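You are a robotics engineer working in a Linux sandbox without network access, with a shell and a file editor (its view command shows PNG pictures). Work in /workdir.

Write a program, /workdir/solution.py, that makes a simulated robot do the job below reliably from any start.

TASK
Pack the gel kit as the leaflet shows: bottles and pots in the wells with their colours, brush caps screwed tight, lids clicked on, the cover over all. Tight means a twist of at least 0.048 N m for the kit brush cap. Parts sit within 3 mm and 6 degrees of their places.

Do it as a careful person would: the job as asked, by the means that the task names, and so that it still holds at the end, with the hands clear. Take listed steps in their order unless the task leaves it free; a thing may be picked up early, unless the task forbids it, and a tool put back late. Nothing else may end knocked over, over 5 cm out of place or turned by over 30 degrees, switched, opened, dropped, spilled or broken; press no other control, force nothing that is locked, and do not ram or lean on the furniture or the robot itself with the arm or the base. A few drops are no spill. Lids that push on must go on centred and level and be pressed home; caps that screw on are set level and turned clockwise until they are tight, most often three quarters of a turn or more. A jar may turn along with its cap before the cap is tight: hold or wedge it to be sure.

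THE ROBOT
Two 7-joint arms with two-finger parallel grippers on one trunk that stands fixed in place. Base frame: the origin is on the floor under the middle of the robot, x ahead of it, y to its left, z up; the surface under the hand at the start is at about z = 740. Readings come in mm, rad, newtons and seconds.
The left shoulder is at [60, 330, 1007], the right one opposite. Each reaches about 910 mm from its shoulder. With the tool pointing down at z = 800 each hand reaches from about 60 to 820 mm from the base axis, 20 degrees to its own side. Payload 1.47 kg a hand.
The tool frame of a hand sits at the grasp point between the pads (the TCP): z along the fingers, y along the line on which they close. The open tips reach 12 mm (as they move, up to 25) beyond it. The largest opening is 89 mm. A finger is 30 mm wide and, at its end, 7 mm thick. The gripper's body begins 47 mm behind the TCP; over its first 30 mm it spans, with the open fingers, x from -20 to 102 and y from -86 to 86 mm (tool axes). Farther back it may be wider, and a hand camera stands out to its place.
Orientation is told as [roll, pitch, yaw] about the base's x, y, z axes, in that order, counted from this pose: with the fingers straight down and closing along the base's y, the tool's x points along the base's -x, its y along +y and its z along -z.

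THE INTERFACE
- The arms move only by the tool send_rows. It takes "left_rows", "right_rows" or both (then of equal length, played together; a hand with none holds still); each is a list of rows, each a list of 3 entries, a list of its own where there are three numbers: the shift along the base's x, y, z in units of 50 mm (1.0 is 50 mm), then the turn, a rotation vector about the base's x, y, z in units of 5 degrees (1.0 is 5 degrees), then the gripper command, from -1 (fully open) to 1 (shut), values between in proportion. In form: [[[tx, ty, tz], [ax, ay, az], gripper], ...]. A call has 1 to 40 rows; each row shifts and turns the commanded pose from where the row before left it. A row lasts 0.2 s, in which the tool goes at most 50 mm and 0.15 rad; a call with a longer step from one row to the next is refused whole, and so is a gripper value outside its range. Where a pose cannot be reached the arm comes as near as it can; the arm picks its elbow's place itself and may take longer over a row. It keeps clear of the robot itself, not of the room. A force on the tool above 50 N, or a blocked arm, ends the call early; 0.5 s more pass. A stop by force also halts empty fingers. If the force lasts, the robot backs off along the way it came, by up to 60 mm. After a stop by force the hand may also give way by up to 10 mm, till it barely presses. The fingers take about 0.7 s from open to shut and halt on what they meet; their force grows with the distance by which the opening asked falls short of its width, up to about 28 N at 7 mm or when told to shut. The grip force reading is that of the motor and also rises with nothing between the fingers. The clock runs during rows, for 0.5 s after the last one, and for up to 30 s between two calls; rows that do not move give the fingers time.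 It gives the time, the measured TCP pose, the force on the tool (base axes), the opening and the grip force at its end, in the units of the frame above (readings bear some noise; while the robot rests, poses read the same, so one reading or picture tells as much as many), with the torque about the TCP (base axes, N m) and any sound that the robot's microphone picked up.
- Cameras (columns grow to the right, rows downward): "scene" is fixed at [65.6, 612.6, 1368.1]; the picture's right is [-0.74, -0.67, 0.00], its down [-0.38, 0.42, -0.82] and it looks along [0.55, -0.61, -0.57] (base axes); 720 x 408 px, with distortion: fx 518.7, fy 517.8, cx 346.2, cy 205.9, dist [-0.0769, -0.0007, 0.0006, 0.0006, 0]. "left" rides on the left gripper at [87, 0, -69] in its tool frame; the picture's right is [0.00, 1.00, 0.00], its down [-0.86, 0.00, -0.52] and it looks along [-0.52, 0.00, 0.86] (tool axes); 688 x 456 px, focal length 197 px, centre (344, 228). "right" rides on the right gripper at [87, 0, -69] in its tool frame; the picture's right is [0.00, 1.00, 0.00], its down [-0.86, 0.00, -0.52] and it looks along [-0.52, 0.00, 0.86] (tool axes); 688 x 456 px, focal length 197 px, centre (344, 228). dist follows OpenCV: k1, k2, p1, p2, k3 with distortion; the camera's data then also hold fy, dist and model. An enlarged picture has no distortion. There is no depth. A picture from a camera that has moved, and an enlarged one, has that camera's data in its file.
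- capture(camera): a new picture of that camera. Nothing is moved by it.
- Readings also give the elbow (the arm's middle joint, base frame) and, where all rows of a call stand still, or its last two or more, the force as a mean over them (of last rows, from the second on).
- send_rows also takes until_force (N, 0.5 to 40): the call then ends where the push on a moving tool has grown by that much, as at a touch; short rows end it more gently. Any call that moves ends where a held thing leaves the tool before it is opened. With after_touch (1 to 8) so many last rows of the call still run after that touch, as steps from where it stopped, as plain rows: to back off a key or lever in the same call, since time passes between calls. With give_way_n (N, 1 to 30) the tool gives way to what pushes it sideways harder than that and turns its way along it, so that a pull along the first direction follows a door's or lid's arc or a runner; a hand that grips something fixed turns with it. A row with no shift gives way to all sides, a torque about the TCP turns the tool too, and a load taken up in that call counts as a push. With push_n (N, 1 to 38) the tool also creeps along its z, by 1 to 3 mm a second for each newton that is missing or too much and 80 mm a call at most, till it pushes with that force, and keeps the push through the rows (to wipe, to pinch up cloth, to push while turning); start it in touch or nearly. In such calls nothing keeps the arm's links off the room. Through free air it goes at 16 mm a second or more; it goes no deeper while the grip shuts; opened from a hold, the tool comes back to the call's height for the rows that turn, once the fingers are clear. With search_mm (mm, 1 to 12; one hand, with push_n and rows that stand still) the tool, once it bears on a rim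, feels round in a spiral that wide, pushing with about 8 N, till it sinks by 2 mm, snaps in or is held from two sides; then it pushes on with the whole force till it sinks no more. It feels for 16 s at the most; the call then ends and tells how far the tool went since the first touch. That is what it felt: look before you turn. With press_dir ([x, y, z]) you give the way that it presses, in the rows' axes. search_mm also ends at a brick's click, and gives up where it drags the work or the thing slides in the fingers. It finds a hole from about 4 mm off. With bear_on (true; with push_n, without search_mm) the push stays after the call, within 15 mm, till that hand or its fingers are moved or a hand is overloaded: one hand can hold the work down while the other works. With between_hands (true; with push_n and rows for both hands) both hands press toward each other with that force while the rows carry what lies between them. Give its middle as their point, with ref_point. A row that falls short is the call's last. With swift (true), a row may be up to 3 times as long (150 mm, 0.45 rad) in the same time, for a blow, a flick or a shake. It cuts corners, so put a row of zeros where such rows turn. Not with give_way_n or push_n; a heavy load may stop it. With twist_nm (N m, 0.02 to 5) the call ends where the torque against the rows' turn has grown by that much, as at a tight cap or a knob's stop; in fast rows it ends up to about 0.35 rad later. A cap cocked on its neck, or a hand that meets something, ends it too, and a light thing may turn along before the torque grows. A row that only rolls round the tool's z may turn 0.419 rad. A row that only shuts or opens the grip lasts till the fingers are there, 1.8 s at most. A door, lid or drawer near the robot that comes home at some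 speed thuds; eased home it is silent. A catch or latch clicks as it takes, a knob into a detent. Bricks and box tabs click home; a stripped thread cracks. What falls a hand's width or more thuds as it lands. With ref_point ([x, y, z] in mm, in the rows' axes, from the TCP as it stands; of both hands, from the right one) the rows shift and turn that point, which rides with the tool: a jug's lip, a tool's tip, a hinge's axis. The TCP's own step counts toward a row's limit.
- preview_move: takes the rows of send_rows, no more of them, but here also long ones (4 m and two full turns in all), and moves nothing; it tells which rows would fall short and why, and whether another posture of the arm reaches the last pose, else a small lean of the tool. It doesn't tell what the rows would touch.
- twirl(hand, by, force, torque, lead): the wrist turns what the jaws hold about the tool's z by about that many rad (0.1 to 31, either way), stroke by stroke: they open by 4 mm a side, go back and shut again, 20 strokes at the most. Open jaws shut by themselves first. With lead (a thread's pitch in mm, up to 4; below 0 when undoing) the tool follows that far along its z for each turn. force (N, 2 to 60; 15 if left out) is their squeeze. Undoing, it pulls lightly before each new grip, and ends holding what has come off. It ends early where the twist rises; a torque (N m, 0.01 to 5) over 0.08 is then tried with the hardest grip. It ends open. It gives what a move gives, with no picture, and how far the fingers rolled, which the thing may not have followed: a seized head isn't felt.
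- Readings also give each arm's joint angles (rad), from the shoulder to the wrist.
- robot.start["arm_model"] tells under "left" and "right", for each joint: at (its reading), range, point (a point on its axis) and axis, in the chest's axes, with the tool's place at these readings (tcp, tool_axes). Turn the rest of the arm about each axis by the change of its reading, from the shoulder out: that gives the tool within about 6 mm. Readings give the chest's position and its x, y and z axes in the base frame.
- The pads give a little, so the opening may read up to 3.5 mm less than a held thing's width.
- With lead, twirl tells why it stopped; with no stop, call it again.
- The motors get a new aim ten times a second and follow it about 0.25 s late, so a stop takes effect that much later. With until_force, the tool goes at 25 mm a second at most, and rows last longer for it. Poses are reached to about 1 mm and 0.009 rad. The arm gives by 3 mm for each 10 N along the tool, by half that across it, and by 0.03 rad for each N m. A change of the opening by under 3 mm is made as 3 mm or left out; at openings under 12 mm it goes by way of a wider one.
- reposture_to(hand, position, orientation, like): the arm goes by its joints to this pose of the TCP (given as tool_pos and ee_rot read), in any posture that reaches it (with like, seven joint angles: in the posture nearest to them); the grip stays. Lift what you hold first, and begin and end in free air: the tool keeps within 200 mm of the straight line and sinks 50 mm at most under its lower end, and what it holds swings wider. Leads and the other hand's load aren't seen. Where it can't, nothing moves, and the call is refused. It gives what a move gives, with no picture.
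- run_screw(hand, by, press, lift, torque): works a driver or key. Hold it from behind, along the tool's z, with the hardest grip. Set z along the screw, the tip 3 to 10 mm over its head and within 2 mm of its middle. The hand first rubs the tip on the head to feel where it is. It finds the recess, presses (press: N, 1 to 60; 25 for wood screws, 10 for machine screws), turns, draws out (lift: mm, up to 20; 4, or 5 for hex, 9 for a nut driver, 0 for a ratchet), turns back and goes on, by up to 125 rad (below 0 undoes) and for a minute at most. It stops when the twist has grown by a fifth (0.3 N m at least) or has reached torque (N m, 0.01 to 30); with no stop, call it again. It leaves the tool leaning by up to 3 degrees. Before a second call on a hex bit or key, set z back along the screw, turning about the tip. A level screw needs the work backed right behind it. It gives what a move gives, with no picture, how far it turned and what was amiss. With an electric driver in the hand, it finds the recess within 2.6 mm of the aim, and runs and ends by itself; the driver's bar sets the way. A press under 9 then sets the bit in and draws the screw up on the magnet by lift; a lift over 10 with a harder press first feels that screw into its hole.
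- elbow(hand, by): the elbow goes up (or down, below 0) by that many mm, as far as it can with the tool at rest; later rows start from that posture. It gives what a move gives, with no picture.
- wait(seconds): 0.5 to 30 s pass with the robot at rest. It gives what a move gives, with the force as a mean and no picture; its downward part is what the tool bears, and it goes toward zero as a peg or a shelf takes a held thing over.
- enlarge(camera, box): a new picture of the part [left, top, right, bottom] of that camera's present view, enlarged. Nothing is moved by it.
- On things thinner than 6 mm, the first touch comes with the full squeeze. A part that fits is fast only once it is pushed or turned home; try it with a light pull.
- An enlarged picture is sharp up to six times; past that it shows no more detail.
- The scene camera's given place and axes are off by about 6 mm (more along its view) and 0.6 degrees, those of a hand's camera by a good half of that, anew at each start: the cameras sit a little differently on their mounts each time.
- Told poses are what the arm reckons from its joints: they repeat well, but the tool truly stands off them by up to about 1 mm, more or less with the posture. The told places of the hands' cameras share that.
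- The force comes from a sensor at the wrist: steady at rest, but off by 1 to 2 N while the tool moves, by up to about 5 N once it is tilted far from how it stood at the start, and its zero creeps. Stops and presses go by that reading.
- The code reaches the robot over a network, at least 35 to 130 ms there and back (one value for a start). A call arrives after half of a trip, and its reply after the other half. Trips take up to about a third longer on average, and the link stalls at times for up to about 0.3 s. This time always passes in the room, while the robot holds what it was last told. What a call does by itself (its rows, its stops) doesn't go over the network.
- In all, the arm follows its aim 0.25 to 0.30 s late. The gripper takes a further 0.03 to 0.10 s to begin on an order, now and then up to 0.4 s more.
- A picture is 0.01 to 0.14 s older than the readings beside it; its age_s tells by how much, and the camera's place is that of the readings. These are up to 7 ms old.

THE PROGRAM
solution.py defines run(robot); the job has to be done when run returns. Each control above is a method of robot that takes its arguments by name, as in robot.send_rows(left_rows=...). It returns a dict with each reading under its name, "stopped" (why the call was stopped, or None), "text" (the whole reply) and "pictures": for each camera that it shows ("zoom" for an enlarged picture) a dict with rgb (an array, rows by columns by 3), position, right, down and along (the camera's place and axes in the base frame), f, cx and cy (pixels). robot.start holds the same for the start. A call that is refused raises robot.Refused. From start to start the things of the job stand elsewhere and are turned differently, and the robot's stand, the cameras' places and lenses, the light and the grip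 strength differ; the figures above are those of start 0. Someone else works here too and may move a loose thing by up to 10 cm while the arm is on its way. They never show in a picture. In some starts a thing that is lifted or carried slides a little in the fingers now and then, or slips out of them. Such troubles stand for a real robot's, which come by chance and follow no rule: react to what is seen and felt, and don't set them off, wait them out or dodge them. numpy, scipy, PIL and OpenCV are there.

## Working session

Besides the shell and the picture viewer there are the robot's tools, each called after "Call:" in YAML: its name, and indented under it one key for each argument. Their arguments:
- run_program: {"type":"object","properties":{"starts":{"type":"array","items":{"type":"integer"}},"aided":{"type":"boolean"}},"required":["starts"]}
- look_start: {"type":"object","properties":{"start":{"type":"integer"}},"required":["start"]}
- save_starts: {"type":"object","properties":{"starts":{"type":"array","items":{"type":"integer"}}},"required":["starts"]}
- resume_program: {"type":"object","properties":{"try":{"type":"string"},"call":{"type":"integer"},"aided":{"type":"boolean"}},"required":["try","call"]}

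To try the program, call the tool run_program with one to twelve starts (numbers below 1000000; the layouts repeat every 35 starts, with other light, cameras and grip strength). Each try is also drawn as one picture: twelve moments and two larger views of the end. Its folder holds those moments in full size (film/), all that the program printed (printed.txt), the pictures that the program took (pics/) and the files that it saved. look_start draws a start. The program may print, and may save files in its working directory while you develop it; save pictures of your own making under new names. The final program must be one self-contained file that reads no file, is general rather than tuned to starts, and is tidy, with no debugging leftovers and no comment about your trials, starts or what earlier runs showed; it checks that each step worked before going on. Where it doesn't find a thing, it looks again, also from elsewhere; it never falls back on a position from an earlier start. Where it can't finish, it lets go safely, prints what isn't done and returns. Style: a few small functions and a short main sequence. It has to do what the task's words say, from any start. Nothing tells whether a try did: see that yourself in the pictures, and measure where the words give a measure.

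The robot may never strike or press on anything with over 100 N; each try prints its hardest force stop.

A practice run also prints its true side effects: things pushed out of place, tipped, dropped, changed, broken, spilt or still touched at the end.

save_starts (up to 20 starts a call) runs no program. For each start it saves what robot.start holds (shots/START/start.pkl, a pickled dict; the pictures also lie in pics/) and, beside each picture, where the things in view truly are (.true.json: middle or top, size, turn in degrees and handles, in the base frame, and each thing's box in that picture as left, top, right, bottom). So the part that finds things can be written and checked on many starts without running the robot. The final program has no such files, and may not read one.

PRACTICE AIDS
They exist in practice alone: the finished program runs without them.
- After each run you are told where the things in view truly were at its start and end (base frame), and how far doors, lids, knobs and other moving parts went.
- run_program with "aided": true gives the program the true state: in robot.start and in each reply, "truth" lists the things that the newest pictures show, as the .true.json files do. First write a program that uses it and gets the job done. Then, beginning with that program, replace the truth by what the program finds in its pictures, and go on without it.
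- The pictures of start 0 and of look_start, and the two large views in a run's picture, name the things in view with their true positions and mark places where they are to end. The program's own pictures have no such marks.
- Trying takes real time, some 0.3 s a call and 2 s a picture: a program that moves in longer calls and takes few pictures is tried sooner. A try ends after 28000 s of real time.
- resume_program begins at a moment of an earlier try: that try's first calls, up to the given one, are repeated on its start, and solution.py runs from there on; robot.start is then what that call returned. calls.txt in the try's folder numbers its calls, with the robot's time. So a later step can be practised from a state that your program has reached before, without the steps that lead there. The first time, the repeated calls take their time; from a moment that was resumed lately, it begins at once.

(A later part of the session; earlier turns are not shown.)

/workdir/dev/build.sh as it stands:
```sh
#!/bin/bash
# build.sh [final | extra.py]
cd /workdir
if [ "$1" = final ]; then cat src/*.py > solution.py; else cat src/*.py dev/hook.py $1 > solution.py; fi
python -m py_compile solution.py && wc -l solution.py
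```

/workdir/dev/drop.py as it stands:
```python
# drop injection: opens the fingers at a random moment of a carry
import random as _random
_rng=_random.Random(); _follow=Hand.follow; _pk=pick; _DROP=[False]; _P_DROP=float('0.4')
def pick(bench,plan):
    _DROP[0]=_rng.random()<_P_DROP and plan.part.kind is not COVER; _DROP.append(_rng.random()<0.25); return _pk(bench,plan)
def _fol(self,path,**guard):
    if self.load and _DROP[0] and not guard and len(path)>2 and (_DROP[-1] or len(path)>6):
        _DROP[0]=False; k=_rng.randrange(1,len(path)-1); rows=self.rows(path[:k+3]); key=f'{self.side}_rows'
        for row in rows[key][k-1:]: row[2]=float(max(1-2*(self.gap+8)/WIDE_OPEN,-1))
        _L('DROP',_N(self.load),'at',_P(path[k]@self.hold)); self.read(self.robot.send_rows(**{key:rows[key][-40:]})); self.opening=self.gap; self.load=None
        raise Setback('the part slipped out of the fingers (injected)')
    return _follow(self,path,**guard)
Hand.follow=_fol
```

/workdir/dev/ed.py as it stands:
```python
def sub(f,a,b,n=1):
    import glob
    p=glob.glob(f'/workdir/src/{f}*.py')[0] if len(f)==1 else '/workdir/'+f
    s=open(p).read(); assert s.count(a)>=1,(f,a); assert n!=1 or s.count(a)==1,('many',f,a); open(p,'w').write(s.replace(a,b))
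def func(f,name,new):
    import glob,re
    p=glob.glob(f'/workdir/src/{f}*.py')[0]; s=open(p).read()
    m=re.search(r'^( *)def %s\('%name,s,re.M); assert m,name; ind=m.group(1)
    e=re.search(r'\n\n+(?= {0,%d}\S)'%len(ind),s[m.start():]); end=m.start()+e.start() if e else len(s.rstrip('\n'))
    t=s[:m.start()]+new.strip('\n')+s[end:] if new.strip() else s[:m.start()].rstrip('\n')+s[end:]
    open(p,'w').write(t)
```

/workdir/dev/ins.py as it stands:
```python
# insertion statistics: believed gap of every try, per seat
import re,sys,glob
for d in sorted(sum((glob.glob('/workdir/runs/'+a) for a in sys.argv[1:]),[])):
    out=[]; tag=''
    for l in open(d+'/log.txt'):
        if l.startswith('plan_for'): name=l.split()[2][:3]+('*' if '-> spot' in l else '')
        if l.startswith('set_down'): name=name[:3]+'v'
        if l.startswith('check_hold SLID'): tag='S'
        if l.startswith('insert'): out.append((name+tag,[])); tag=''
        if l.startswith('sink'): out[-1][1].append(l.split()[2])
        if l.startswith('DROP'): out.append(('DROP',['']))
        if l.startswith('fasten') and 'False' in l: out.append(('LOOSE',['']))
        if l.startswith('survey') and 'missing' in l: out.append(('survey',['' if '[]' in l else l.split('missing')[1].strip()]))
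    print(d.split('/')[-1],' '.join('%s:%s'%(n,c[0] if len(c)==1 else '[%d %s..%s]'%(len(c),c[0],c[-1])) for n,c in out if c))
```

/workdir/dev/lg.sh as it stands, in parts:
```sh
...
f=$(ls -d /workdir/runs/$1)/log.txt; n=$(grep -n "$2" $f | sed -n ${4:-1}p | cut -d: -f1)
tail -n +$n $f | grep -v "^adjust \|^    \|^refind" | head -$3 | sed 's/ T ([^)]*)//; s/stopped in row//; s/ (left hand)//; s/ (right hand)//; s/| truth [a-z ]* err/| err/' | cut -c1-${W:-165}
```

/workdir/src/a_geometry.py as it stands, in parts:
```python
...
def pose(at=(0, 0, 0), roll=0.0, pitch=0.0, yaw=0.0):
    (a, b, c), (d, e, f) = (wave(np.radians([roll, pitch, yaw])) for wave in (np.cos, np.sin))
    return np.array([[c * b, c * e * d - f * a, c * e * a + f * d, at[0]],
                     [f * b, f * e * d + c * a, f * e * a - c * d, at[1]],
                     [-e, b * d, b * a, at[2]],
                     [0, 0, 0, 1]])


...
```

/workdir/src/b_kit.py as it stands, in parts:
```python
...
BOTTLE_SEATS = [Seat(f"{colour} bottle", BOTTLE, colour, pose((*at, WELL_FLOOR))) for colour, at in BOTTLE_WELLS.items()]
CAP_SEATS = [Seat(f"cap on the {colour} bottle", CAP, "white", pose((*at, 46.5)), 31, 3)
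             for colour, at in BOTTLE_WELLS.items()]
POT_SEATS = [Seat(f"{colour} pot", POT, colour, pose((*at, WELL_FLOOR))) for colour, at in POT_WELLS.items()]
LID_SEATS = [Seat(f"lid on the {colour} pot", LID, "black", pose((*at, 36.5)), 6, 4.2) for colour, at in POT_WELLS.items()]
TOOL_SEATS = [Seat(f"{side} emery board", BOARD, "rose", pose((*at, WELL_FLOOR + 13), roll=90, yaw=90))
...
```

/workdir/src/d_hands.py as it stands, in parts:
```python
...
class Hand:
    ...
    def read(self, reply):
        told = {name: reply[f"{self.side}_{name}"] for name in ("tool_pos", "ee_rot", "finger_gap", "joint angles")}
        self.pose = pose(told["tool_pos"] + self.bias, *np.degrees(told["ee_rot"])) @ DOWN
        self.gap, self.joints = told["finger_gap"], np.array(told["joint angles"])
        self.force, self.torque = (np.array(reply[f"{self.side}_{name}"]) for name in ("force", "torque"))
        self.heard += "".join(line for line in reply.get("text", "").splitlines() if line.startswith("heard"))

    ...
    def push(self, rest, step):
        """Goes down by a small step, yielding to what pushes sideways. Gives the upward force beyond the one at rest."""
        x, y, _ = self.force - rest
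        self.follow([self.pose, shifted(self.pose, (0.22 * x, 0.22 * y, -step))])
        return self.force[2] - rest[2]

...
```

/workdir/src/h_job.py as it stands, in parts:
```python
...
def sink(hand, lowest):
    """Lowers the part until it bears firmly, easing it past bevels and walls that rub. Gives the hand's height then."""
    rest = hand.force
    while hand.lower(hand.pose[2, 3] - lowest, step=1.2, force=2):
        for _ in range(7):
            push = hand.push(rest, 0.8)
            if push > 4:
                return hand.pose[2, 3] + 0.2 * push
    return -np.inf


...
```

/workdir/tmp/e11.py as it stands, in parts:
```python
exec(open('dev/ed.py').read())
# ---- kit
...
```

Call:
run_program:
  starts: [3,11]
  aided: true

```text
start 3: the program ran to its end; ended at 1469 s after 824 calls; force stops 0; side effects: none; picture: runs/022_start3/film.png
truly, at the start (base frame, mm): red kit bottle middle [456.0, 102.0, 760.0], turned 27.0 degrees; pink kit bottle middle [571.0, 313.0, 760.0], turned 42.0 degrees; purple kit bottle middle [845.0, 232.0, 760.0], turned -175.0 degrees; teal kit bottle middle [781.0, 52.0, 760.0], turned 164.0 degrees; gold glitter pot middle [640.0, -435.0, 755.0], turned -167.0 degrees; silver glitter pot middle [579.0, 2.0, 755.0], turned 88.0 degrees; blue glitter pot middle [671.0, -243.0, 755.0], turned 39.0 degrees; buffing block middle [684.0, -185.0, 768.0], turned 93.0 degrees; mini emery board middle [515.0, 82.0, 757.0], turned -90.0 degrees; mini emery board middle [515.0, -22.0, 757.0], turned -90.0 degrees; clear kit cover middle [756.0, 393.0, 786.0], turned 176.0 degrees; kit brush cap middle [525.0, -297.0, 749.0], turned 166.0 degrees; kit brush cap middle [601.0, -225.0, 749.0],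 turned 139.0 degrees; kit brush cap middle [825.0, -33.0, 749.0], turned -54.0 degrees; kit brush cap middle [838.0, -151.0, 749.0], turned -95.0 degrees; pot lid middle [830.0, -245.0, 745.0], turned -70.0 degrees
truly, at the end (base frame, mm): red kit bottle middle [721.0, 71.0, 772.0], turned -90.0 degrees; pink kit bottle middle [720.0, 23.0, 772.0], turned -90.0 degrees; purple kit bottle middle [720.0, -24.0, 772.0], turned -91.0 degrees; teal kit bottle middle [720.0, -72.0, 772.0], turned -90.0 degrees; gold glitter pot middle [674.0, 72.0, 767.0], turned -135.0 degrees; silver glitter pot middle [674.0, 24.0, 767.0], turned 110.0 degrees; blue glitter pot middle [674.0, -24.0, 767.0], turned 35.0 degrees; buffing block middle [674.0, -72.0, 779.0], turned 89.0 degrees; mini emery board middle [633.0, 46.0, 765.0], turned -90.0 degrees; mini emery board middle [632.0, -47.0, 765.0], turned -91.0 degrees; clear kit cover middle [680.0, -1.0, 798.0], turned 90.0 degrees; kit brush cap middle [721.0, 71.0, 787.0], turned 34.0 degrees; kit brush cap middle [720.0, 23.0, 787.0], turned 126.0 degrees; kit brush cap middle [720.0, -72.0, 787.0], turned 83.0 degrees; kit brush cap middle [720.0, -24.0, 787.0], turned 72.0 degrees; pot lid middle [674.0, -24.0, 781.0], turned -100.0 degrees
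The kit is packed.
clock 1469 wall 1321 cpu 115 calls 824

start 11: the program ran to its end; ended at 1152 s after 721 calls; force stops 0; side effects: none; picture: runs/022_start11/film.png
truly, at the start (base frame, mm): red kit bottle middle [717.0, 168.0, 760.0], turned -153.0 degrees; pink kit bottle middle [370.0, 357.0, 760.0], turned -4.0 degrees; purple kit bottle middle [515.0, 598.0, 760.0], turned 49.0 degrees; teal kit bottle middle [696.0, 260.0, 760.0], turned -105.0 degrees; gold glitter pot middle [498.0, -187.0, 755.0], turned -167.0 degrees; silver glitter pot middle [473.0, 72.0, 755.0], turned -177.0 degrees; blue glitter pot middle [538.0, -282.0, 755.0], turned -118.0 degrees; buffing block middle [446.0, -34.0, 768.0], turned 54.0 degrees; mini emery board middle [460.0, 284.0, 757.0], turned -105.0 degrees; mini emery board middle [432.0, 184.0, 757.0], turned -105.0 degrees; clear kit cover middle [666.0, 475.0, 786.0], turned -72.0 degrees; kit brush cap middle [427.0, -168.0, 749.0], turned -101.0 degrees; kit brush cap middle [579.0, -103.0, 749.0], turned 158.0 degrees; kit brush cap middle [735.0, -137.0, 749.0], turned 160.0 degrees; kit brush cap middle [474.0, -296.0, 749.0], turned 111.0 degrees; pot lid middle [421.0, -107.0, 745.0], turned 164.0 degrees
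truly, at the end (base frame, mm): red kit bottle middle [621.0, 172.0, 772.0], turned -91.0 degrees; pink kit bottle middle [620.0, 123.0, 772.0], turned -90.0 degrees; purple kit bottle middle [620.0, 75.0, 772.0], turned -90.0 degrees; teal kit bottle middle [620.0, 27.0, 772.0], turned -90.0 degrees; gold glitter pot middle [574.0, 172.0, 767.0], turned -137.0 degrees; silver glitter pot middle [575.0, 123.0, 767.0], turned -139.0 degrees; blue glitter pot middle [574.0, 76.0, 767.0], turned -124.0 degrees; buffing block middle [574.0, 28.0, 779.0], turned 90.0 degrees; mini emery board middle [533.0, 147.0, 765.0], turned 90.0 degrees; mini emery board middle [533.0, 53.0, 765.0], turned -90.0 degrees; clear kit cover middle [580.0, 100.0, 798.0], turned -90.0 degrees; kit brush cap middle [621.0, 172.0, 787.0], turned -154.0 degrees; kit brush cap middle [620.0, 123.0, 787.0], turned -6.0 degrees; kit brush cap middle [620.0, 27.0, 787.0], turned 69.0 degrees; kit brush cap middle [620.0, 75.0, 787.0], turned 110.0 degrees; pot lid middle [575.0, 123.0, 781.0], turned 169.0 degrees
The kit is packed.
clock 1152 wall 1092 cpu 105 calls 721
```

```bash
cd /workdir; python dev/ins.py '022_*'
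```

```text
022_start11 bot:0.1 bot:-0.2 bot:4.0 bot:2.2 cap:1.2 cap:0.9 cap*:-0.0 cap:2.2 cap*:1.0 cap:0.1 pot:1.2 pot:1.9 pot:1.9 lid:1.1 lid:4.0 lid:1.7 boa:1.0 boa:1.4 blo:1.8 cov:1.2
022_start3 survey: bot:0.8 bot:1.9 bot*:1.2 bot:1.6 bot:3.0 cap:[3 5.7..-0.1] cap:1.2 cap:0.1 cap:0.7 pot:2.2 pot:2.1 pot:1.8 lid:2.0 lid:1.2 lid:1.1 boa:1.2 boaS:1.6 blo:[2 15.5..1.5] cov:1.4
```

```bash
cd /workdir; cat > tmp/e12.py <<'E'
exec(open('dev/ed.py').read())
sub('h','''            push = hand.push(rest, 0.8)
            if push > 4:
                return hand.pose[2, 3] + 0.2 * push
''','''            if hand.push(rest, 0.8) > 4:
                return hand.pose[2, 3]
''')
sub('b','''46.5)), 31, 3)''','''46.5)), 31, 2.6)''')
sub('b','''36.5)), 6, 4.2)''','''36.5)), 6, 3.8)''')
E
python tmp/e12.py; dev/build.sh dev/drop.py; grep -A20 "^first_survey" runs/022_start3/log.txt | head -1; grep "^inspect" runs/022_start3/log.txt | cut -c1-200
```

```text
1565 solution.py
first_survey missing ['white cap', 'silver pot', 'rose board']
inspect [108, 111] white cap from (842.4 -148.4 748.6) y174.6 t90.0: 0.22 (843.3 -150.3 748.6) y174.7 t90.0 | truth kit brush cap err (0.8 1.0 -0.3) yaw -95.0 tilt 90
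inspect [114, 119] white cap from (590.5 -8.3 748.6) y140.6 t90.0: 0.05 (594.8 -2.7 748.6) y168.7 t90.0 | truth silver glitter pot err (11.4 -3.9 -6.3) yaw 88.0 tilt 0
inspect [123, 127] silver pot from (581.6 1.7 770.0) y179.5 t180.0: 0.29 (579.0 0.5 740.0) y-0.2 t0.0 | truth silver glitter pot err (0.0 -1.5 0.0) yaw 88.0 tilt 0
inspect [131, 135] rose board from (513.8 93.8 757.0) y-1.0 t90.0: 0.55 (514.7 80.5 757.0) y-0.5 t90.0 | truth mini emery board err (-0.3 -1.5 -0.0) yaw -90.0 tilt 0
inspect [139, 143] rose board from (516.6 -21.3 757.0) y-0.7 t90.0: 0.33 (514.7 -23.4 757.0) y0.3 t90.0 | truth mini emery board err (-0.3 -1.4 -0.0) yaw -90.0 tilt 0
```

Call:
run_program:
  starts: [4,5,6,7]
  aided: true

```text
start 4: the program ran to its end; ended at 7901 s after 4148 calls; force stops 0; side effects: none; picture: runs/023_start4/film.png
truly, at the start (base frame, mm): red kit bottle middle [610.0, 161.0, 760.0], turned 70.0 degrees; pink kit bottle middle [526.0, 98.0, 760.0], turned -123.0 degrees; purple kit bottle middle [488.0, 268.0, 760.0], turned 103.0 degrees; teal kit bottle middle [517.0, 197.0, 760.0], turned 0.0 degrees; gold glitter pot middle [441.0, -322.0, 755.0], turned -58.0 degrees; silver glitter pot middle [795.0, -110.0, 755.0], turned 162.0 degrees; blue glitter pot middle [512.0, -260.0, 755.0], turned 39.0 degrees; buffing block middle [526.0, -7.0, 768.0], turned -78.0 degrees; mini emery board middle [430.0, 17.0, 757.0], turned -79.0 degrees; mini emery board middle [450.0, -85.0, 757.0], turned -79.0 degrees; clear kit cover middle [644.0, 359.0, 786.0], turned -109.0 degrees; kit brush cap middle [653.0, -256.0, 749.0], turned 12.0 degrees; kit brush cap middle [793.0, -16.0, 749.0], turned 124.0 degrees; kit brush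 cap middle [812.0, -242.0, 749.0], turned 31.0 degrees; kit brush cap middle [636.0, -470.0, 749.0], turned -19.0 degrees; pot lid middle [757.0, 80.0, 745.0], turned -50.0 degrees
truly, at the end (base frame, mm): red kit bottle middle [670.0, 72.0, 772.0], turned -90.0 degrees; pink kit bottle middle [670.0, 24.0, 772.0], turned -91.0 degrees; purple kit bottle middle [670.0, -24.0, 772.0], turned -90.0 degrees; teal kit bottle middle [670.0, -72.0, 772.0], turned -90.0 degrees; gold glitter pot middle [624.0, 72.0, 767.0], turned -15.0 degrees; silver glitter pot middle [627.0, 24.0, 775.0], turned -109.0 degrees; blue glitter pot middle [512.0, -260.0, 755.0], turned 39.0 degrees; buffing block middle [526.0, -7.0, 768.0], turned -78.0 degrees; mini emery board middle [430.0, 17.0, 757.0], turned -79.0 degrees; mini emery board middle [450.0, -85.0, 757.0], turned -79.0 degrees; clear kit cover middle [644.0, 359.0, 786.0], turned -109.0 degrees; kit brush cap middle [670.0, 24.0, 787.0], turned 93.0 degrees; kit brush cap middle [670.0, -24.0, 787.0], turned 61.0 degrees; kit brush cap middle [670.0, -72.0, 787.0], turned -4.0 degrees; kit brush cap middle [670.0, 72.0, 787.0], turned 92.0 degrees; pot lid middle [757.0, 80.0, 745.0], turned -50.0 degrees
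pink bottle: the part slipped out of the fingers (injected)
purple bottle: the part slipped out of the fingers (injected)
purple bottle: the part slipped out of the fingers (injected)
purple bottle: the part slipped out of the fingers (injected)
cap on the purple bottle: the part slipped out of the fingers (injected)
cap on the teal bottle: the part slipped out of the fingers (injected)
gold pot: the part slipped out of the fingers (injected)
silver pot: the part slipped out of the fingers (injected)
silver pot: the part slipped out of the fingers (injected)
silver pot: no part for it is in sight and in reach
silver pot: no part for it is in sight and in reach
silver pot: no part for it is in sight and in reach
silver pot: no part for it is in sight and in reach
silver pot: a part is not where it was seen
silver pot: no part for it is in sight and in reach
silver pot: no part for it is in sight and in reach
silver pot: no part for it is in sight and in reach
silver pot: a part is not where it was seen
silver pot: a part is not where it was seen
silver pot: a part is not where it was seen
silver pot: no part for it is in sight and in reach
silver pot: no part for it is in sight and in reach
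silver pot: a part is not where it was seen
Gave up: too many setbacks
Not done: silver pot, blue pot, lid on the gold pot, lid on the silver pot, lid on the blue pot, left emery board, right emery board, buffing block, cover
clock 7901 wall 6631 cpu 1538 calls 4148

start 5: the program ran to its end; ended at 2444 s after 1470 calls; force stops 0; side effects: none; picture: runs/023_start5/film.png
truly, at the start (base frame, mm): red kit bottle middle [391.0, 304.0, 760.0], turned -106.0 degrees; pink kit bottle middle [476.0, 183.0, 760.0], turned -25.0 degrees; purple kit bottle middle [474.0, 286.0, 760.0], turned 177.0 degrees; teal kit bottle middle [373.0, 36.0, 760.0], turned 110.0 degrees; gold glitter pot middle [707.0, -25.0, 755.0], turned -96.0 degrees; silver glitter pot middle [443.0, -262.0, 755.0], turned -164.0 degrees; blue glitter pot middle [747.0, -188.0, 755.0], turned -6.0 degrees; buffing block middle [385.0, -424.0, 768.0], turned 56.0 degrees; mini emery board middle [453.0, 59.0, 757.0], turned -96.0 degrees; mini emery board middle [442.0, -44.0, 757.0], turned -96.0 degrees; clear kit cover middle [632.0, 142.0, 786.0], turned -14.0 degrees; kit brush cap middle [403.0, -382.0, 749.0], turned -101.0 degrees; kit brush cap middle [768.0, -54.0, 749.0], turned 11.0 degrees; kit brush cap middle [697.0, -114.0, 749.0], turned 48.0 degrees; kit brush cap middle [676.0, -194.0, 749.0], turned 173.0 degrees; pot lid middle [536.0, -564.0, 745.0], turned 68.0 degrees
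truly, at the end (base frame, mm): red kit bottle middle [620.0, -28.0, 772.0], turned -90.0 degrees; pink kit bottle middle [620.0, -76.0, 772.0], turned -91.0 degrees; purple kit bottle middle [620.0, -124.0, 772.0], turned -90.0 degrees; teal kit bottle middle [620.0, -172.0, 772.0], turned -90.0 degrees; gold glitter pot middle [707.0, -25.0, 755.0], turned -96.0 degrees; silver glitter pot middle [441.0, -264.0, 755.0], turned -164.0 degrees; blue glitter pot middle [747.0, -188.0, 755.0], turned -6.0 degrees; buffing block middle [385.0, -424.0, 768.0], turned 56.0 degrees; mini emery board middle [453.0, 59.0, 757.0], turned -96.0 degrees; mini emery board middle [442.0, -44.0, 757.0], turned -96.0 degrees; clear kit cover middle [632.0, 142.0, 786.0], turned -14.0 degrees; kit brush cap middle [620.0, -28.0, 787.0], turned 64.0 degrees; kit brush cap middle [620.0, -76.0, 787.0], turned 23.0 degrees; kit brush cap middle [697.0, -113.0, 748.0], turned 48.0 degrees; kit brush cap middle [670.0, -142.0, 749.0], turned -1.0 degrees; pot lid middle [536.0, -564.0, 745.0], turned 68.0 degrees
red bottle: a part is not where it was seen
red bottle: the part slipped out of the fingers (injected)
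purple bottle: the part slipped out of the fingers (injected)
teal bottle: the part slipped out of the fingers (injected)
teal bottle: the part slipped out of the fingers (injected)
cap on the red bottle: the part slipped out of the fingers (injected)
cap on the red bottle: the part slipped out of the fingers (injected)
cap on the purple bottle: no part for it is in sight and in reach
cap on the purple bottle: no part for it is in sight and in reach
cap on the purple bottle: no part for it is in sight and in reach
cap on the purple bottle: no part for it is in sight and in reach
cap on the purple bottle: no part for it is in sight and in reach
cap on the purple bottle: no part for it is in sight and in reach
cap on the purple bottle: no part for it is in sight and in reach
cap on the purple bottle: no part for it is in sight and in reach
cap on the purple bottle: no part for it is in sight and in reach
cap on the purple bottle: no part for it is in sight and in reach
cap on the purple bottle: no part for it is in sight and in reach
cap on the purple bottle: no part for it is in sight and in reach
cap on the purple bottle: no part for it is in sight and in reach
cap on the purple bottle: no part for it is in sight and in reach
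cap on the purple bottle: no part for it is in sight and in reach
cap on the purple bottle: no part for it is in sight and in reach
Gave up: too many setbacks
Not done: cap on the purple bottle, cap on the teal bottle, gold pot, silver pot, blue pot, lid on the gold pot, lid on the silver pot, lid on the blue pot, left emery board, right emery board, buffing block, cover
clock 2444 wall 2593 cpu 787 calls 1470

start 6: the program ran to its end; ended at 1759 s after 1002 calls; force stops 0; side effects: none; picture: runs/023_start6/film.png
truly, at the start (base frame, mm): red kit bottle middle [551.0, 429.0, 760.0], turned 68.0 degrees; pink kit bottle middle [471.0, 436.0, 760.0], turned 22.0 degrees; purple kit bottle middle [744.0, 8.0, 760.0], turned -29.0 degrees; teal kit bottle middle [519.0, 80.0, 760.0], turned -29.0 degrees; gold glitter pot middle [525.0, -59.0, 755.0], turned 31.0 degrees; silver glitter pot middle [490.0, -201.0, 755.0], turned 137.0 degrees; blue glitter pot middle [498.0, -404.0, 755.0], turned -79.0 degrees; buffing block middle [488.0, -114.0, 768.0], turned 38.0 degrees; mini emery board middle [465.0, 82.0, 757.0], turned -90.0 degrees; mini emery board middle [465.0, -22.0, 757.0], turned -90.0 degrees; clear kit cover middle [615.0, 256.0, 786.0], turned -72.0 degrees; kit brush cap middle [904.0, -225.0, 749.0], turned 43.0 degrees; kit brush cap middle [664.0, -166.0, 749.0], turned 4.0 degrees; kit brush cap middle [548.0, -267.0, 749.0], turned 159.0 degrees; kit brush cap middle [780.0, -177.0, 749.0], turned 159.0 degrees; pot lid middle [468.0, -323.0, 745.0], turned -138.0 degrees
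truly, at the end (base frame, mm): red kit bottle middle [670.0, 72.0, 772.0], turned -91.0 degrees; pink kit bottle middle [670.0, 24.0, 772.0], turned -90.0 degrees; purple kit bottle middle [670.0, -24.0, 772.0], turned -91.0 degrees; teal kit bottle middle [671.0, -73.0, 772.0], turned -90.0 degrees; gold glitter pot middle [525.0, -59.0, 755.0], turned 31.0 degrees; silver glitter pot middle [490.0, -201.0, 755.0], turned 137.0 degrees; blue glitter pot middle [498.0, -404.0, 755.0], turned -79.0 degrees; buffing block middle [488.0, -114.0, 768.0], turned 38.0 degrees; mini emery board middle [465.0, 82.0, 757.0], turned -90.0 degrees; mini emery board middle [465.0, -22.0, 757.0], turned -90.0 degrees; clear kit cover middle [615.0, 256.0, 786.0], turned -72.0 degrees; kit brush cap middle [564.0, -112.0, 748.0], turned 76.0 degrees; kit brush cap middle [670.0, 24.0, 787.0], turned 38.0 degrees; kit brush cap middle [670.0, 72.0, 787.0], turned 24.0 degrees; kit brush cap middle [670.0, -24.0, 787.0], turned 30.0 degrees; pot lid middle [468.0, -323.0, 745.0], turned -138.0 degrees
cap on the purple bottle: the part slipped out of the fingers (injected)
cap on the teal bottle: the part slipped out of the fingers (injected)
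cap on the teal bottle: no part for it is in sight and in reach
cap on the teal bottle: no part for it is in sight and in reach
cap on the teal bottle: no part for it is in sight and in reach
cap on the teal bottle: no part for it is in sight and in reach
cap on the teal bottle: no part for it is in sight and in reach
cap on the teal bottle: no part for it is in sight and in reach
cap on the teal bottle: no part for it is in sight and in reach
cap on the teal bottle: no part for it is in sight and in reach
cap on the teal bottle: no part for it is in sight and in reach
cap on the teal bottle: no part for it is in sight and in reach
cap on the teal bottle: no part for it is in sight and in reach
cap on the teal bottle: no part for it is in sight and in reach
cap on the teal bottle: no part for it is in sight and in reach
cap on the teal bottle: no part for it is in sight and in reach
Gave up: too many setbacks
Not done: cap on the teal bottle, gold pot, silver pot, blue pot, lid on the gold pot, lid on the silver pot, lid on the blue pot, left emery board, right emery board, buffing block, cover
clock 1759 wall 1786 cpu 468 calls 1002

start 7: the program ran to its end; ended at 1491 s after 1042 calls; force stops 0; side effects: none; picture: runs/023_start7/film.png
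truly, at the start (base frame, mm): red kit bottle middle [658.0, 376.0, 760.0], turned 66.0 degrees; pink kit bottle middle [571.0, 129.0, 760.0], turned -45.0 degrees; purple kit bottle middle [611.0, -221.0, 760.0], turned 70.0 degrees; teal kit bottle middle [421.0, 271.0, 760.0], turned -55.0 degrees; gold glitter pot middle [643.0, -461.0, 755.0], turned -113.0 degrees; silver glitter pot middle [614.0, -369.0, 755.0], turned -133.0 degrees; blue glitter pot middle [633.0, -281.0, 755.0], turned 116.0 degrees; buffing block middle [450.0, -334.0, 768.0], turned 143.0 degrees; mini emery board middle [448.0, -51.0, 757.0], turned -89.0 degrees; mini emery board middle [450.0, -155.0, 757.0], turned -89.0 degrees; clear kit cover middle [716.0, 209.0, 786.0], turned 80.0 degrees; kit brush cap middle [568.0, -480.0, 749.0], turned -109.0 degrees; kit brush cap middle [746.0, -171.0, 749.0], turned -171.0 degrees; kit brush cap middle [459.0, -272.0, 749.0], turned -179.0 degrees; kit brush cap middle [706.0, -199.0, 749.0], turned -16.0 degrees; pot lid middle [895.0, -305.0, 745.0], turned -101.0 degrees
truly, at the end (base frame, mm): red kit bottle middle [670.0, 22.0, 772.0], turned -89.0 degrees; pink kit bottle middle [670.0, -26.0, 772.0], turned -90.0 degrees; purple kit bottle middle [670.0, -74.0, 772.0], turned -90.0 degrees; teal kit bottle middle [520.0, -225.0, 753.0], turned -90.0 degrees; gold glitter pot middle [643.0, -461.0, 755.0], turned -113.0 degrees; silver glitter pot middle [614.0, -369.0, 755.0], turned -133.0 degrees; blue glitter pot middle [633.0, -281.0, 755.0], turned 116.0 degrees; buffing block middle [450.0, -334.0, 768.0], turned 143.0 degrees; mini emery board middle [448.0, -51.0, 757.0], turned -89.0 degrees; mini emery board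 middle [450.0, -155.0, 757.0], turned -89.0 degrees; clear kit cover middle [716.0, 209.0, 786.0], turned 80.0 degrees; kit brush cap middle [568.0, -480.0, 749.0], turned -109.0 degrees; kit brush cap middle [746.0, -171.0, 749.0], turned -171.0 degrees; kit brush cap middle [459.0, -272.0, 749.0], turned -179.0 degrees; kit brush cap middle [706.0, -199.0, 749.0], turned -16.0 degrees; pot lid middle [895.0, -305.0, 745.0], turned -101.0 degrees
red bottle: the part slipped out of the fingers (injected)
red bottle: the part slipped out of the fingers (injected)
teal bottle: the part slipped out of the fingers (injected)
teal bottle: the part slipped out of the fingers (injected)
teal bottle: the part slipped out of the fingers (injected)
teal bottle: the part slipped out of the fingers (injected)
teal bottle: the part slipped out of the fingers (injected)
teal bottle: the part slipped out of the fingers (injected)
teal bottle: the part slipped out of the fingers (injected)
teal bottle: the part slipped out of the fingers (injected)
Gave up: too many setbacks
Not done: teal bottle, cap on the red bottle, cap on the pink bottle, cap on the purple bottle, cap on the teal bottle, gold pot, silver pot, blue pot, lid on the gold pot, lid on the silver pot, lid on the blue pot, left emery board, right emery board, buffing block, cover
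clock 1491 wall 1276 cpu 201 calls 1042
```

```bash
cd /workdir; python dev/ins.py '023_*'
```

```text
023_start4 bot:-1.1 DROP: survey: bot:0.8 DROP: survey: DROP: survey: DROP: survey: bot*:-1.1 bot:-0.4 bot:0.4 cap:0.0 cap:-0.5 DROP: survey: cap*:-0.6 cap:-0.3 DROP: survey: cap*:0.4 cap:0.1 DROP: survey: pot:0.2 DROP: survey: DROP: survey:['silver pot'] survey:['silver pot'] survey:['silver pot'] survey:['silver pot'] survey: survey:['silver pot'] survey:['silver pot'] survey:['silver pot'] survey: survey: survey: survey:['silver pot'] survey:['silver pot'] survey:
023_start5 survey: DROP: survey: bot:0.7 bot:2.1 DROP: survey: bot:-1.1 DROP: survey: bot*:0.2 DROP: survey: bot*:0.9 bot:0.9 DROP: survey: DROP: survey: cap:0.3 cap*S:-0.1 cap:0.5 survey: survey: survey: survey: survey: survey: survey: survey: survey: survey: survey: survey: survey: survey: survey:
023_start6 bot:0.1 bot:2.2 bot:1.3 bot:0.1 cap:-0.4 cap:1.9 cap*:-0.2 DROP: survey: cap:-1.2 cap*:-0.2 DROP: survey: survey: survey: survey: survey: survey: survey: survey: survey: survey: survey: survey: survey: survey:
023_start7 DROP: survey: DROP: survey: bot:0.8 bot:1.2 bot:0.4 DROP: survey: DROP: survey: bot*S:0.1 DROP: survey: bot*:0.3 DROP: survey: DROP: survey: DROP: survey: DROP: survey: bot*:0.0 bot*:0.0 bot*:-0.1 bot*:-0.1 bot*:0.3 DROP: survey: bot*:-0.6
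```

```bash
cd /workdir; wc -l solution.py; grep "^plan_for\|^DROP\|^inspect" runs/023_start7/log.txt | tail -22 | sed 's/| truth [a-z ]* err/| err/; s/ from ([^)]*) y[-0-9.]* t[0-9.]*//' | cut -c1-175
```

```text
1565 solution.py
plan_for teal bottle 39.6 right grasp (560.9 -197.8 769.5) (-0 55 181) open 38 hold (4.9 0.0 35.8) -> spot (525.0 -225.0 740.0) y180.0 t0.0 0.3s
DROP teal bottle at (576.1 -206.3 863.6) y-179.0 t62.4
inspect [679, 683] teal bottle: 0.19 (534.8 -16.2 753.0) y125.4 t90.0 | err (0.2 0.1 -0.0) yaw 35.0 tilt 90
inspect [687, 690] teal bottle: 0.04 (696.8 -121.8 779.6) y-179.9 t90.0 | no truth near
inspect [731, 735] teal bottle: 0.15 (535.1 -16.2 753.0) y125.3 t90.0 | err (0.5 0.1 -0.0) yaw 35.0 tilt 90
inspect [739, 742] teal bottle: 0.05 (696.7 -121.7 779.6) y-179.4 t90.0 | no truth near
plan_for teal bottle 38.6 right grasp (515.7 11.2 768.3) (-0 60 125) open 38 hold (3.5 0.0 36.7) -> spot (525.0 -225.0 740.0) y180.0 t0.0 0.4s
DROP teal bottle at (540.0 -52.5 868.7) y135.8 t73.1
inspect [796, 800] teal bottle: 0.18 (484.7 76.1 753.0) y27.8 t90.0 | err (0.4 0.4 -0.0) yaw -62.0 tilt 90
inspect [804, 807] teal bottle: 0.05 (696.7 -122.3 779.6) y-179.7 t90.0 | no truth near
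inspect [848, 852] teal bottle: 0.22 (484.0 75.8 753.0) y27.9 t90.0 | err (-0.3 0.1 -0.0) yaw -62.0 tilt 90
inspect [856, 859] teal bottle: 0.05 (696.7 -122.6 779.6) y-179.8 t90.0 | no truth near
plan_for teal bottle 42.6 left grasp (500.8 84.7 768.3) (0 -0 208) open 38 hold (-19.0 -0.0 15.3) -> spot (487.1 57.4 753.0) y-30.0 t90.0 0.8s
plan_for teal bottle 42.3 left grasp (503.3 47.8 768.3) (0 -0 151) open 38 hold (-19.0 -0.0 15.3) -> spot (487.1 57.4 753.0) y-30.0 t90.0 0.7s
plan_for teal bottle 42.3 left grasp (503.4 47.9 768.3) (-0 -0 149) open 38 hold (-19.0 0.0 15.3) -> spot (487.1 57.4 753.0) y-30.0 t90.0 0.6s
plan_for teal bottle 42.3 left grasp (502.5 47.9 768.3) (-0 -0 152) open 38 hold (-19.0 0.0 15.3) -> spot (487.1 57.4 753.0) y-30.0 t90.0 0.5s
plan_for teal bottle 43.3 right grasp (503.4 47.2 768.3) (0 -0 149) open 38 hold (-19.0 0.0 15.3) -> spot (510.1 -225.0 753.0) y-0.0 t90.0 0.4s
plan_for teal bottle 38.2 right grasp (540.7 -224.5 772.3) (-0 -30 180) open 38 hold (-16.5 0.0 31.8) -> spot (525.0 -225.0 740.0) y90.0 t0.0 0.3s
DROP teal bottle at (530.3 -230.2 858.9) y75.7 t14.2
inspect [1011, 1014] teal bottle: 0.24 (517.9 -281.6 753.0) y-112.4 t90.0 | err (0.3 1.9 0.0) yaw -22.0 tilt 90
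inspect [1017, 1020] teal bottle: 0.03 (681.6 -134.6 766.6) y1.2 t0.0 | no truth near
plan_for teal bottle 42.8 right grasp (510.7 -299.1 768.3) (-0 -0 248) open 38 hold (19.0 0.0 15.3) -> spot (539.9 -225.0 753.0) y180.0 t90.0 0.3s
```

```bash
cd /workdir; for s in 4 5 6; do grep "^DROP\|^inspect" runs/023_start$s/log.txt | head -24 | sed 's/| truth [a-z ]* err/| err/; s/ from ([^)]*) y[-0-9.]* / /' | cut -c1-130; echo; done
```

```text
DROP pink bottle at (526.8 98.9 822.8) y-31.3 t0.1
inspect [154, 158] pink bottle t0.0: 0.18 (526.4 97.6 740.0) y53.5 t0.0 | err (0.4 -0.4 -0.0) yaw -126.0 tilt 0
inspect [162, 166] pink bottle t0.0: 0.05 (670.1 39.5 779.6) y-88.0 t90.0 | no truth near
inspect [170, 174] rose board t90.0: 0.19 (432.7 15.7 753.0) y10.4 t90.0 | err (2.7 -1.3 -4.0) yaw -79.0 tilt 0
inspect [178, 182] rose board t0.0: 0.00 (458.9 -97.5 754.0) y100.7 t0.0 | err (8.9 -12.5 -3.0) yaw -79.0 tilt 0
inspect [222, 226] pink bottle t0.0: 0.16 (527.0 98.6 740.0) y53.8 t0.0 | err (1.0 0.6 -0.0) yaw -126.0 tilt 0
inspect [230, 234] rose board t90.0: 0.15 (432.9 17.0 753.0) y10.5 t90.0 | err (2.9 0.0 -4.0) yaw -79.0 tilt 0
inspect [238, 242] rose board t0.0: 0.00 (459.1 -97.5 754.0) y100.7 t0.0 | err (9.1 -12.5 -3.0) yaw -79.0 tilt 0
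DROP purple bottle at (591.3 112.1 852.4) y89.5 t0.2
inspect [326, 330] purple bottle t90.0: 0.20 (506.8 91.8 753.0) y28.6 t90.0 | err (-1.7 -0.7 0.0) yaw -152.0 tilt 90
inspect [334, 338] rose board t90.0: 0.18 (432.9 9.3 757.0) y10.6 t90.0 | err (2.9 -7.7 -0.0) yaw -79.0 tilt 0
inspect [342, 346] rose board t90.0: 0.00 (452.1 -96.6 757.0) y11.1 t90.0 | err (2.1 -11.6 -0.0) yaw -79.0 tilt 0
inspect [386, 390] rose board t90.0: 0.16 (432.1 20.4 753.0) y10.4 t90.0 | err (2.1 3.4 -4.0) yaw -79.0 tilt 0
inspect [394, 398] rose board t90.0: 0.00 (445.3 -60.1 757.0) y9.4 t90.0 | no truth near
DROP purple bottle at (500.0 75.0 784.2) y-60.0 t0.0
inspect [451, 455] purple bottle t0.0: 0.22 (499.9 71.0 740.0) y22.2 t0.0 | err (0.9 -0.0 -0.0) yaw -67.0 tilt 0
inspect [459, 463] rose board t90.0: 0.18 (432.8 16.6 753.0) y10.4 t90.0 | err (2.8 -0.4 -4.0) yaw -79.0 tilt 0
inspect [467, 471] rose board t0.0: 0.00 (459.1 -96.7 754.0) y100.6 t0.0 | err (9.1 -11.7 -3.0) yaw -79.0 tilt 0
inspect [511, 515] rose board t90.0: 0.19 (431.9 13.9 753.0) y11.0 t90.0 | err (1.9 -3.1 -4.0) yaw -79.0 tilt 0
DROP purple bottle at (519.7 59.1 850.0) y22.0 t0.2
inspect [575, 579] purple bottle t90.0: 0.19 (512.9 12.3 753.0) y99.9 t90.0 | err (0.5 0.0 0.0) yaw 5.0 tilt 90
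inspect [583, 586] purple bottle t0.0: 0.03 (682.7 -38.0 766.6) y-0.7 t0.0 | no truth near
inspect [589, 594] rose board t90.0: 0.19 (431.2 17.7 757.0) y11.2 t90.0 | err (1.2 0.7 -0.0) yaw -79.0 tilt 0
inspect [634, 638] purple bottle t90.0: 0.18 (510.0 11.4 753.0) y94.4 t90.0 | err (-0.5 -0.7 0.0) yaw 5.0 tilt 90

inspect [122, 125] red bottle t0.0: 0.21 (356.8 223.8 740.0) y37.3 t0.0 | err (-1.2 1.8 0.0) yaw -145.0 tilt 0
inspect [129, 133] red bottle t0.0: 0.04 (620.9 -14.6 779.6) y-90.5 t90.0 | no truth near
DROP red bottle at (356.8 221.3 767.5) y-55.8 t0.2
inspect [191, 194] red bottle t0.0: 0.19 (356.6 223.9 740.0) y37.1 t0.0 | err (-1.4 1.9 0.0) yaw -145.0 tilt 0
inspect [198, 202] red bottle t90.0: 0.04 (620.5 -16.3 779.6) y-90.4 t90.0 | no truth near
inspect [243, 246] red bottle t0.0: 0.20 (356.7 224.1 740.0) y36.2 t0.0 | err (-1.3 2.1 -0.0) yaw -145.0 tilt 0
inspect [251, 255] red bottle t0.0: 0.03 (620.6 -45.8 779.6) y88.3 t90.0 | no truth near
DROP purple bottle at (618.7 -124.3 851.6) y-0.9 t0.0
inspect [369, 372] purple bottle t0.0: 0.31 (612.4 -110.3 766.6) y1.8 t0.0 | err (1.4 -2.3 0.6) yaw -85.0 tilt 0
DROP teal bottle at (434.4 -15.8 850.0) y150.1 t0.2
inspect [458, 462] teal bottle t90.0: 0.18 (396.2 38.2 753.0) y165.6 t90.0 | err (-0.2 -0.8 0.0) yaw -17.0 tilt 90
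inspect [466, 469] teal bottle t90.0: 0.05 (646.5 -174.9 779.6) y-179.9 t90.0 | no truth near
inspect [510, 514] teal bottle t90.0: 0.15 (396.1 38.4 753.0) y164.2 t90.0 | err (-0.1 -0.2 0.0) yaw -17.0 tilt 90
DROP teal bottle at (584.4 -232.7 850.0) y-35.0 t0.0
inspect [591, 594] teal bottle t90.0: 0.27 (476.0 -236.3 753.0) y113.5 t90.0 | err (0.0 -1.9 -0.0) yaw 115.0 tilt 90
inspect [597, 600] teal bottle t0.0: 0.04 (646.8 -175.7 779.6) y179.6 t90.0 | no truth near
DROP white cap at (676.5 -201.7 867.4) y82.4 t90.1
inspect [700, 703] white cap t90.0: 0.51 (670.6 -139.0 748.6) y-90.7 t90.0 | err (0.6 -1.5 -0.3) yaw -1.0 tilt 90
DROP white cap at (438.8 -317.3 879.2) y109.5 t69.9
inspect [758, 761] white cap t90.0: 0.53 (479.2 -461.3 748.6) y104.1 t90.0 | err (0.1 -2.0 -0.3) yaw -166.0 tilt 90
inspect [1121, 1125] rose board t90.0: 0.23 (443.2 -45.6 757.0) y-5.9 t90.0 | err (1.2 -1.6 0.0) yaw -96.0 tilt 0

DROP white cap at (634.9 -408.2 846.3) y29.9 t89.9
inspect [359, 362] white cap t90.0: 0.28 (577.6 -447.7 748.6) y33.4 t90.0 | err (1.3 -0.2 -0.3) yaw -57.0 tilt 90
inspect [366, 369] white cap t90.0: 0.02 (676.6 43.4 775.2) y158.2 t90.0 | err (2.4 21.0 3.3) yaw -90.0 tilt 0
inspect [372, 375] white cap t90.0: 0.01 (382.1 579.5 748.6) y102.6 t90.0 | no truth near
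DROP white cap at (631.1 -173.3 858.6) y-10.4 t32.1
inspect [497, 500] white cap t90.0: 0.38 (560.4 -110.5 748.6) y-14.5 t90.0 | err (0.8 0.5 0.7) yaw 76.0 tilt 90
inspect [541, 544] black lid t0.0: 0.59 (572.5 -173.4 751.0) y179.1 t180.0 | no truth near
```

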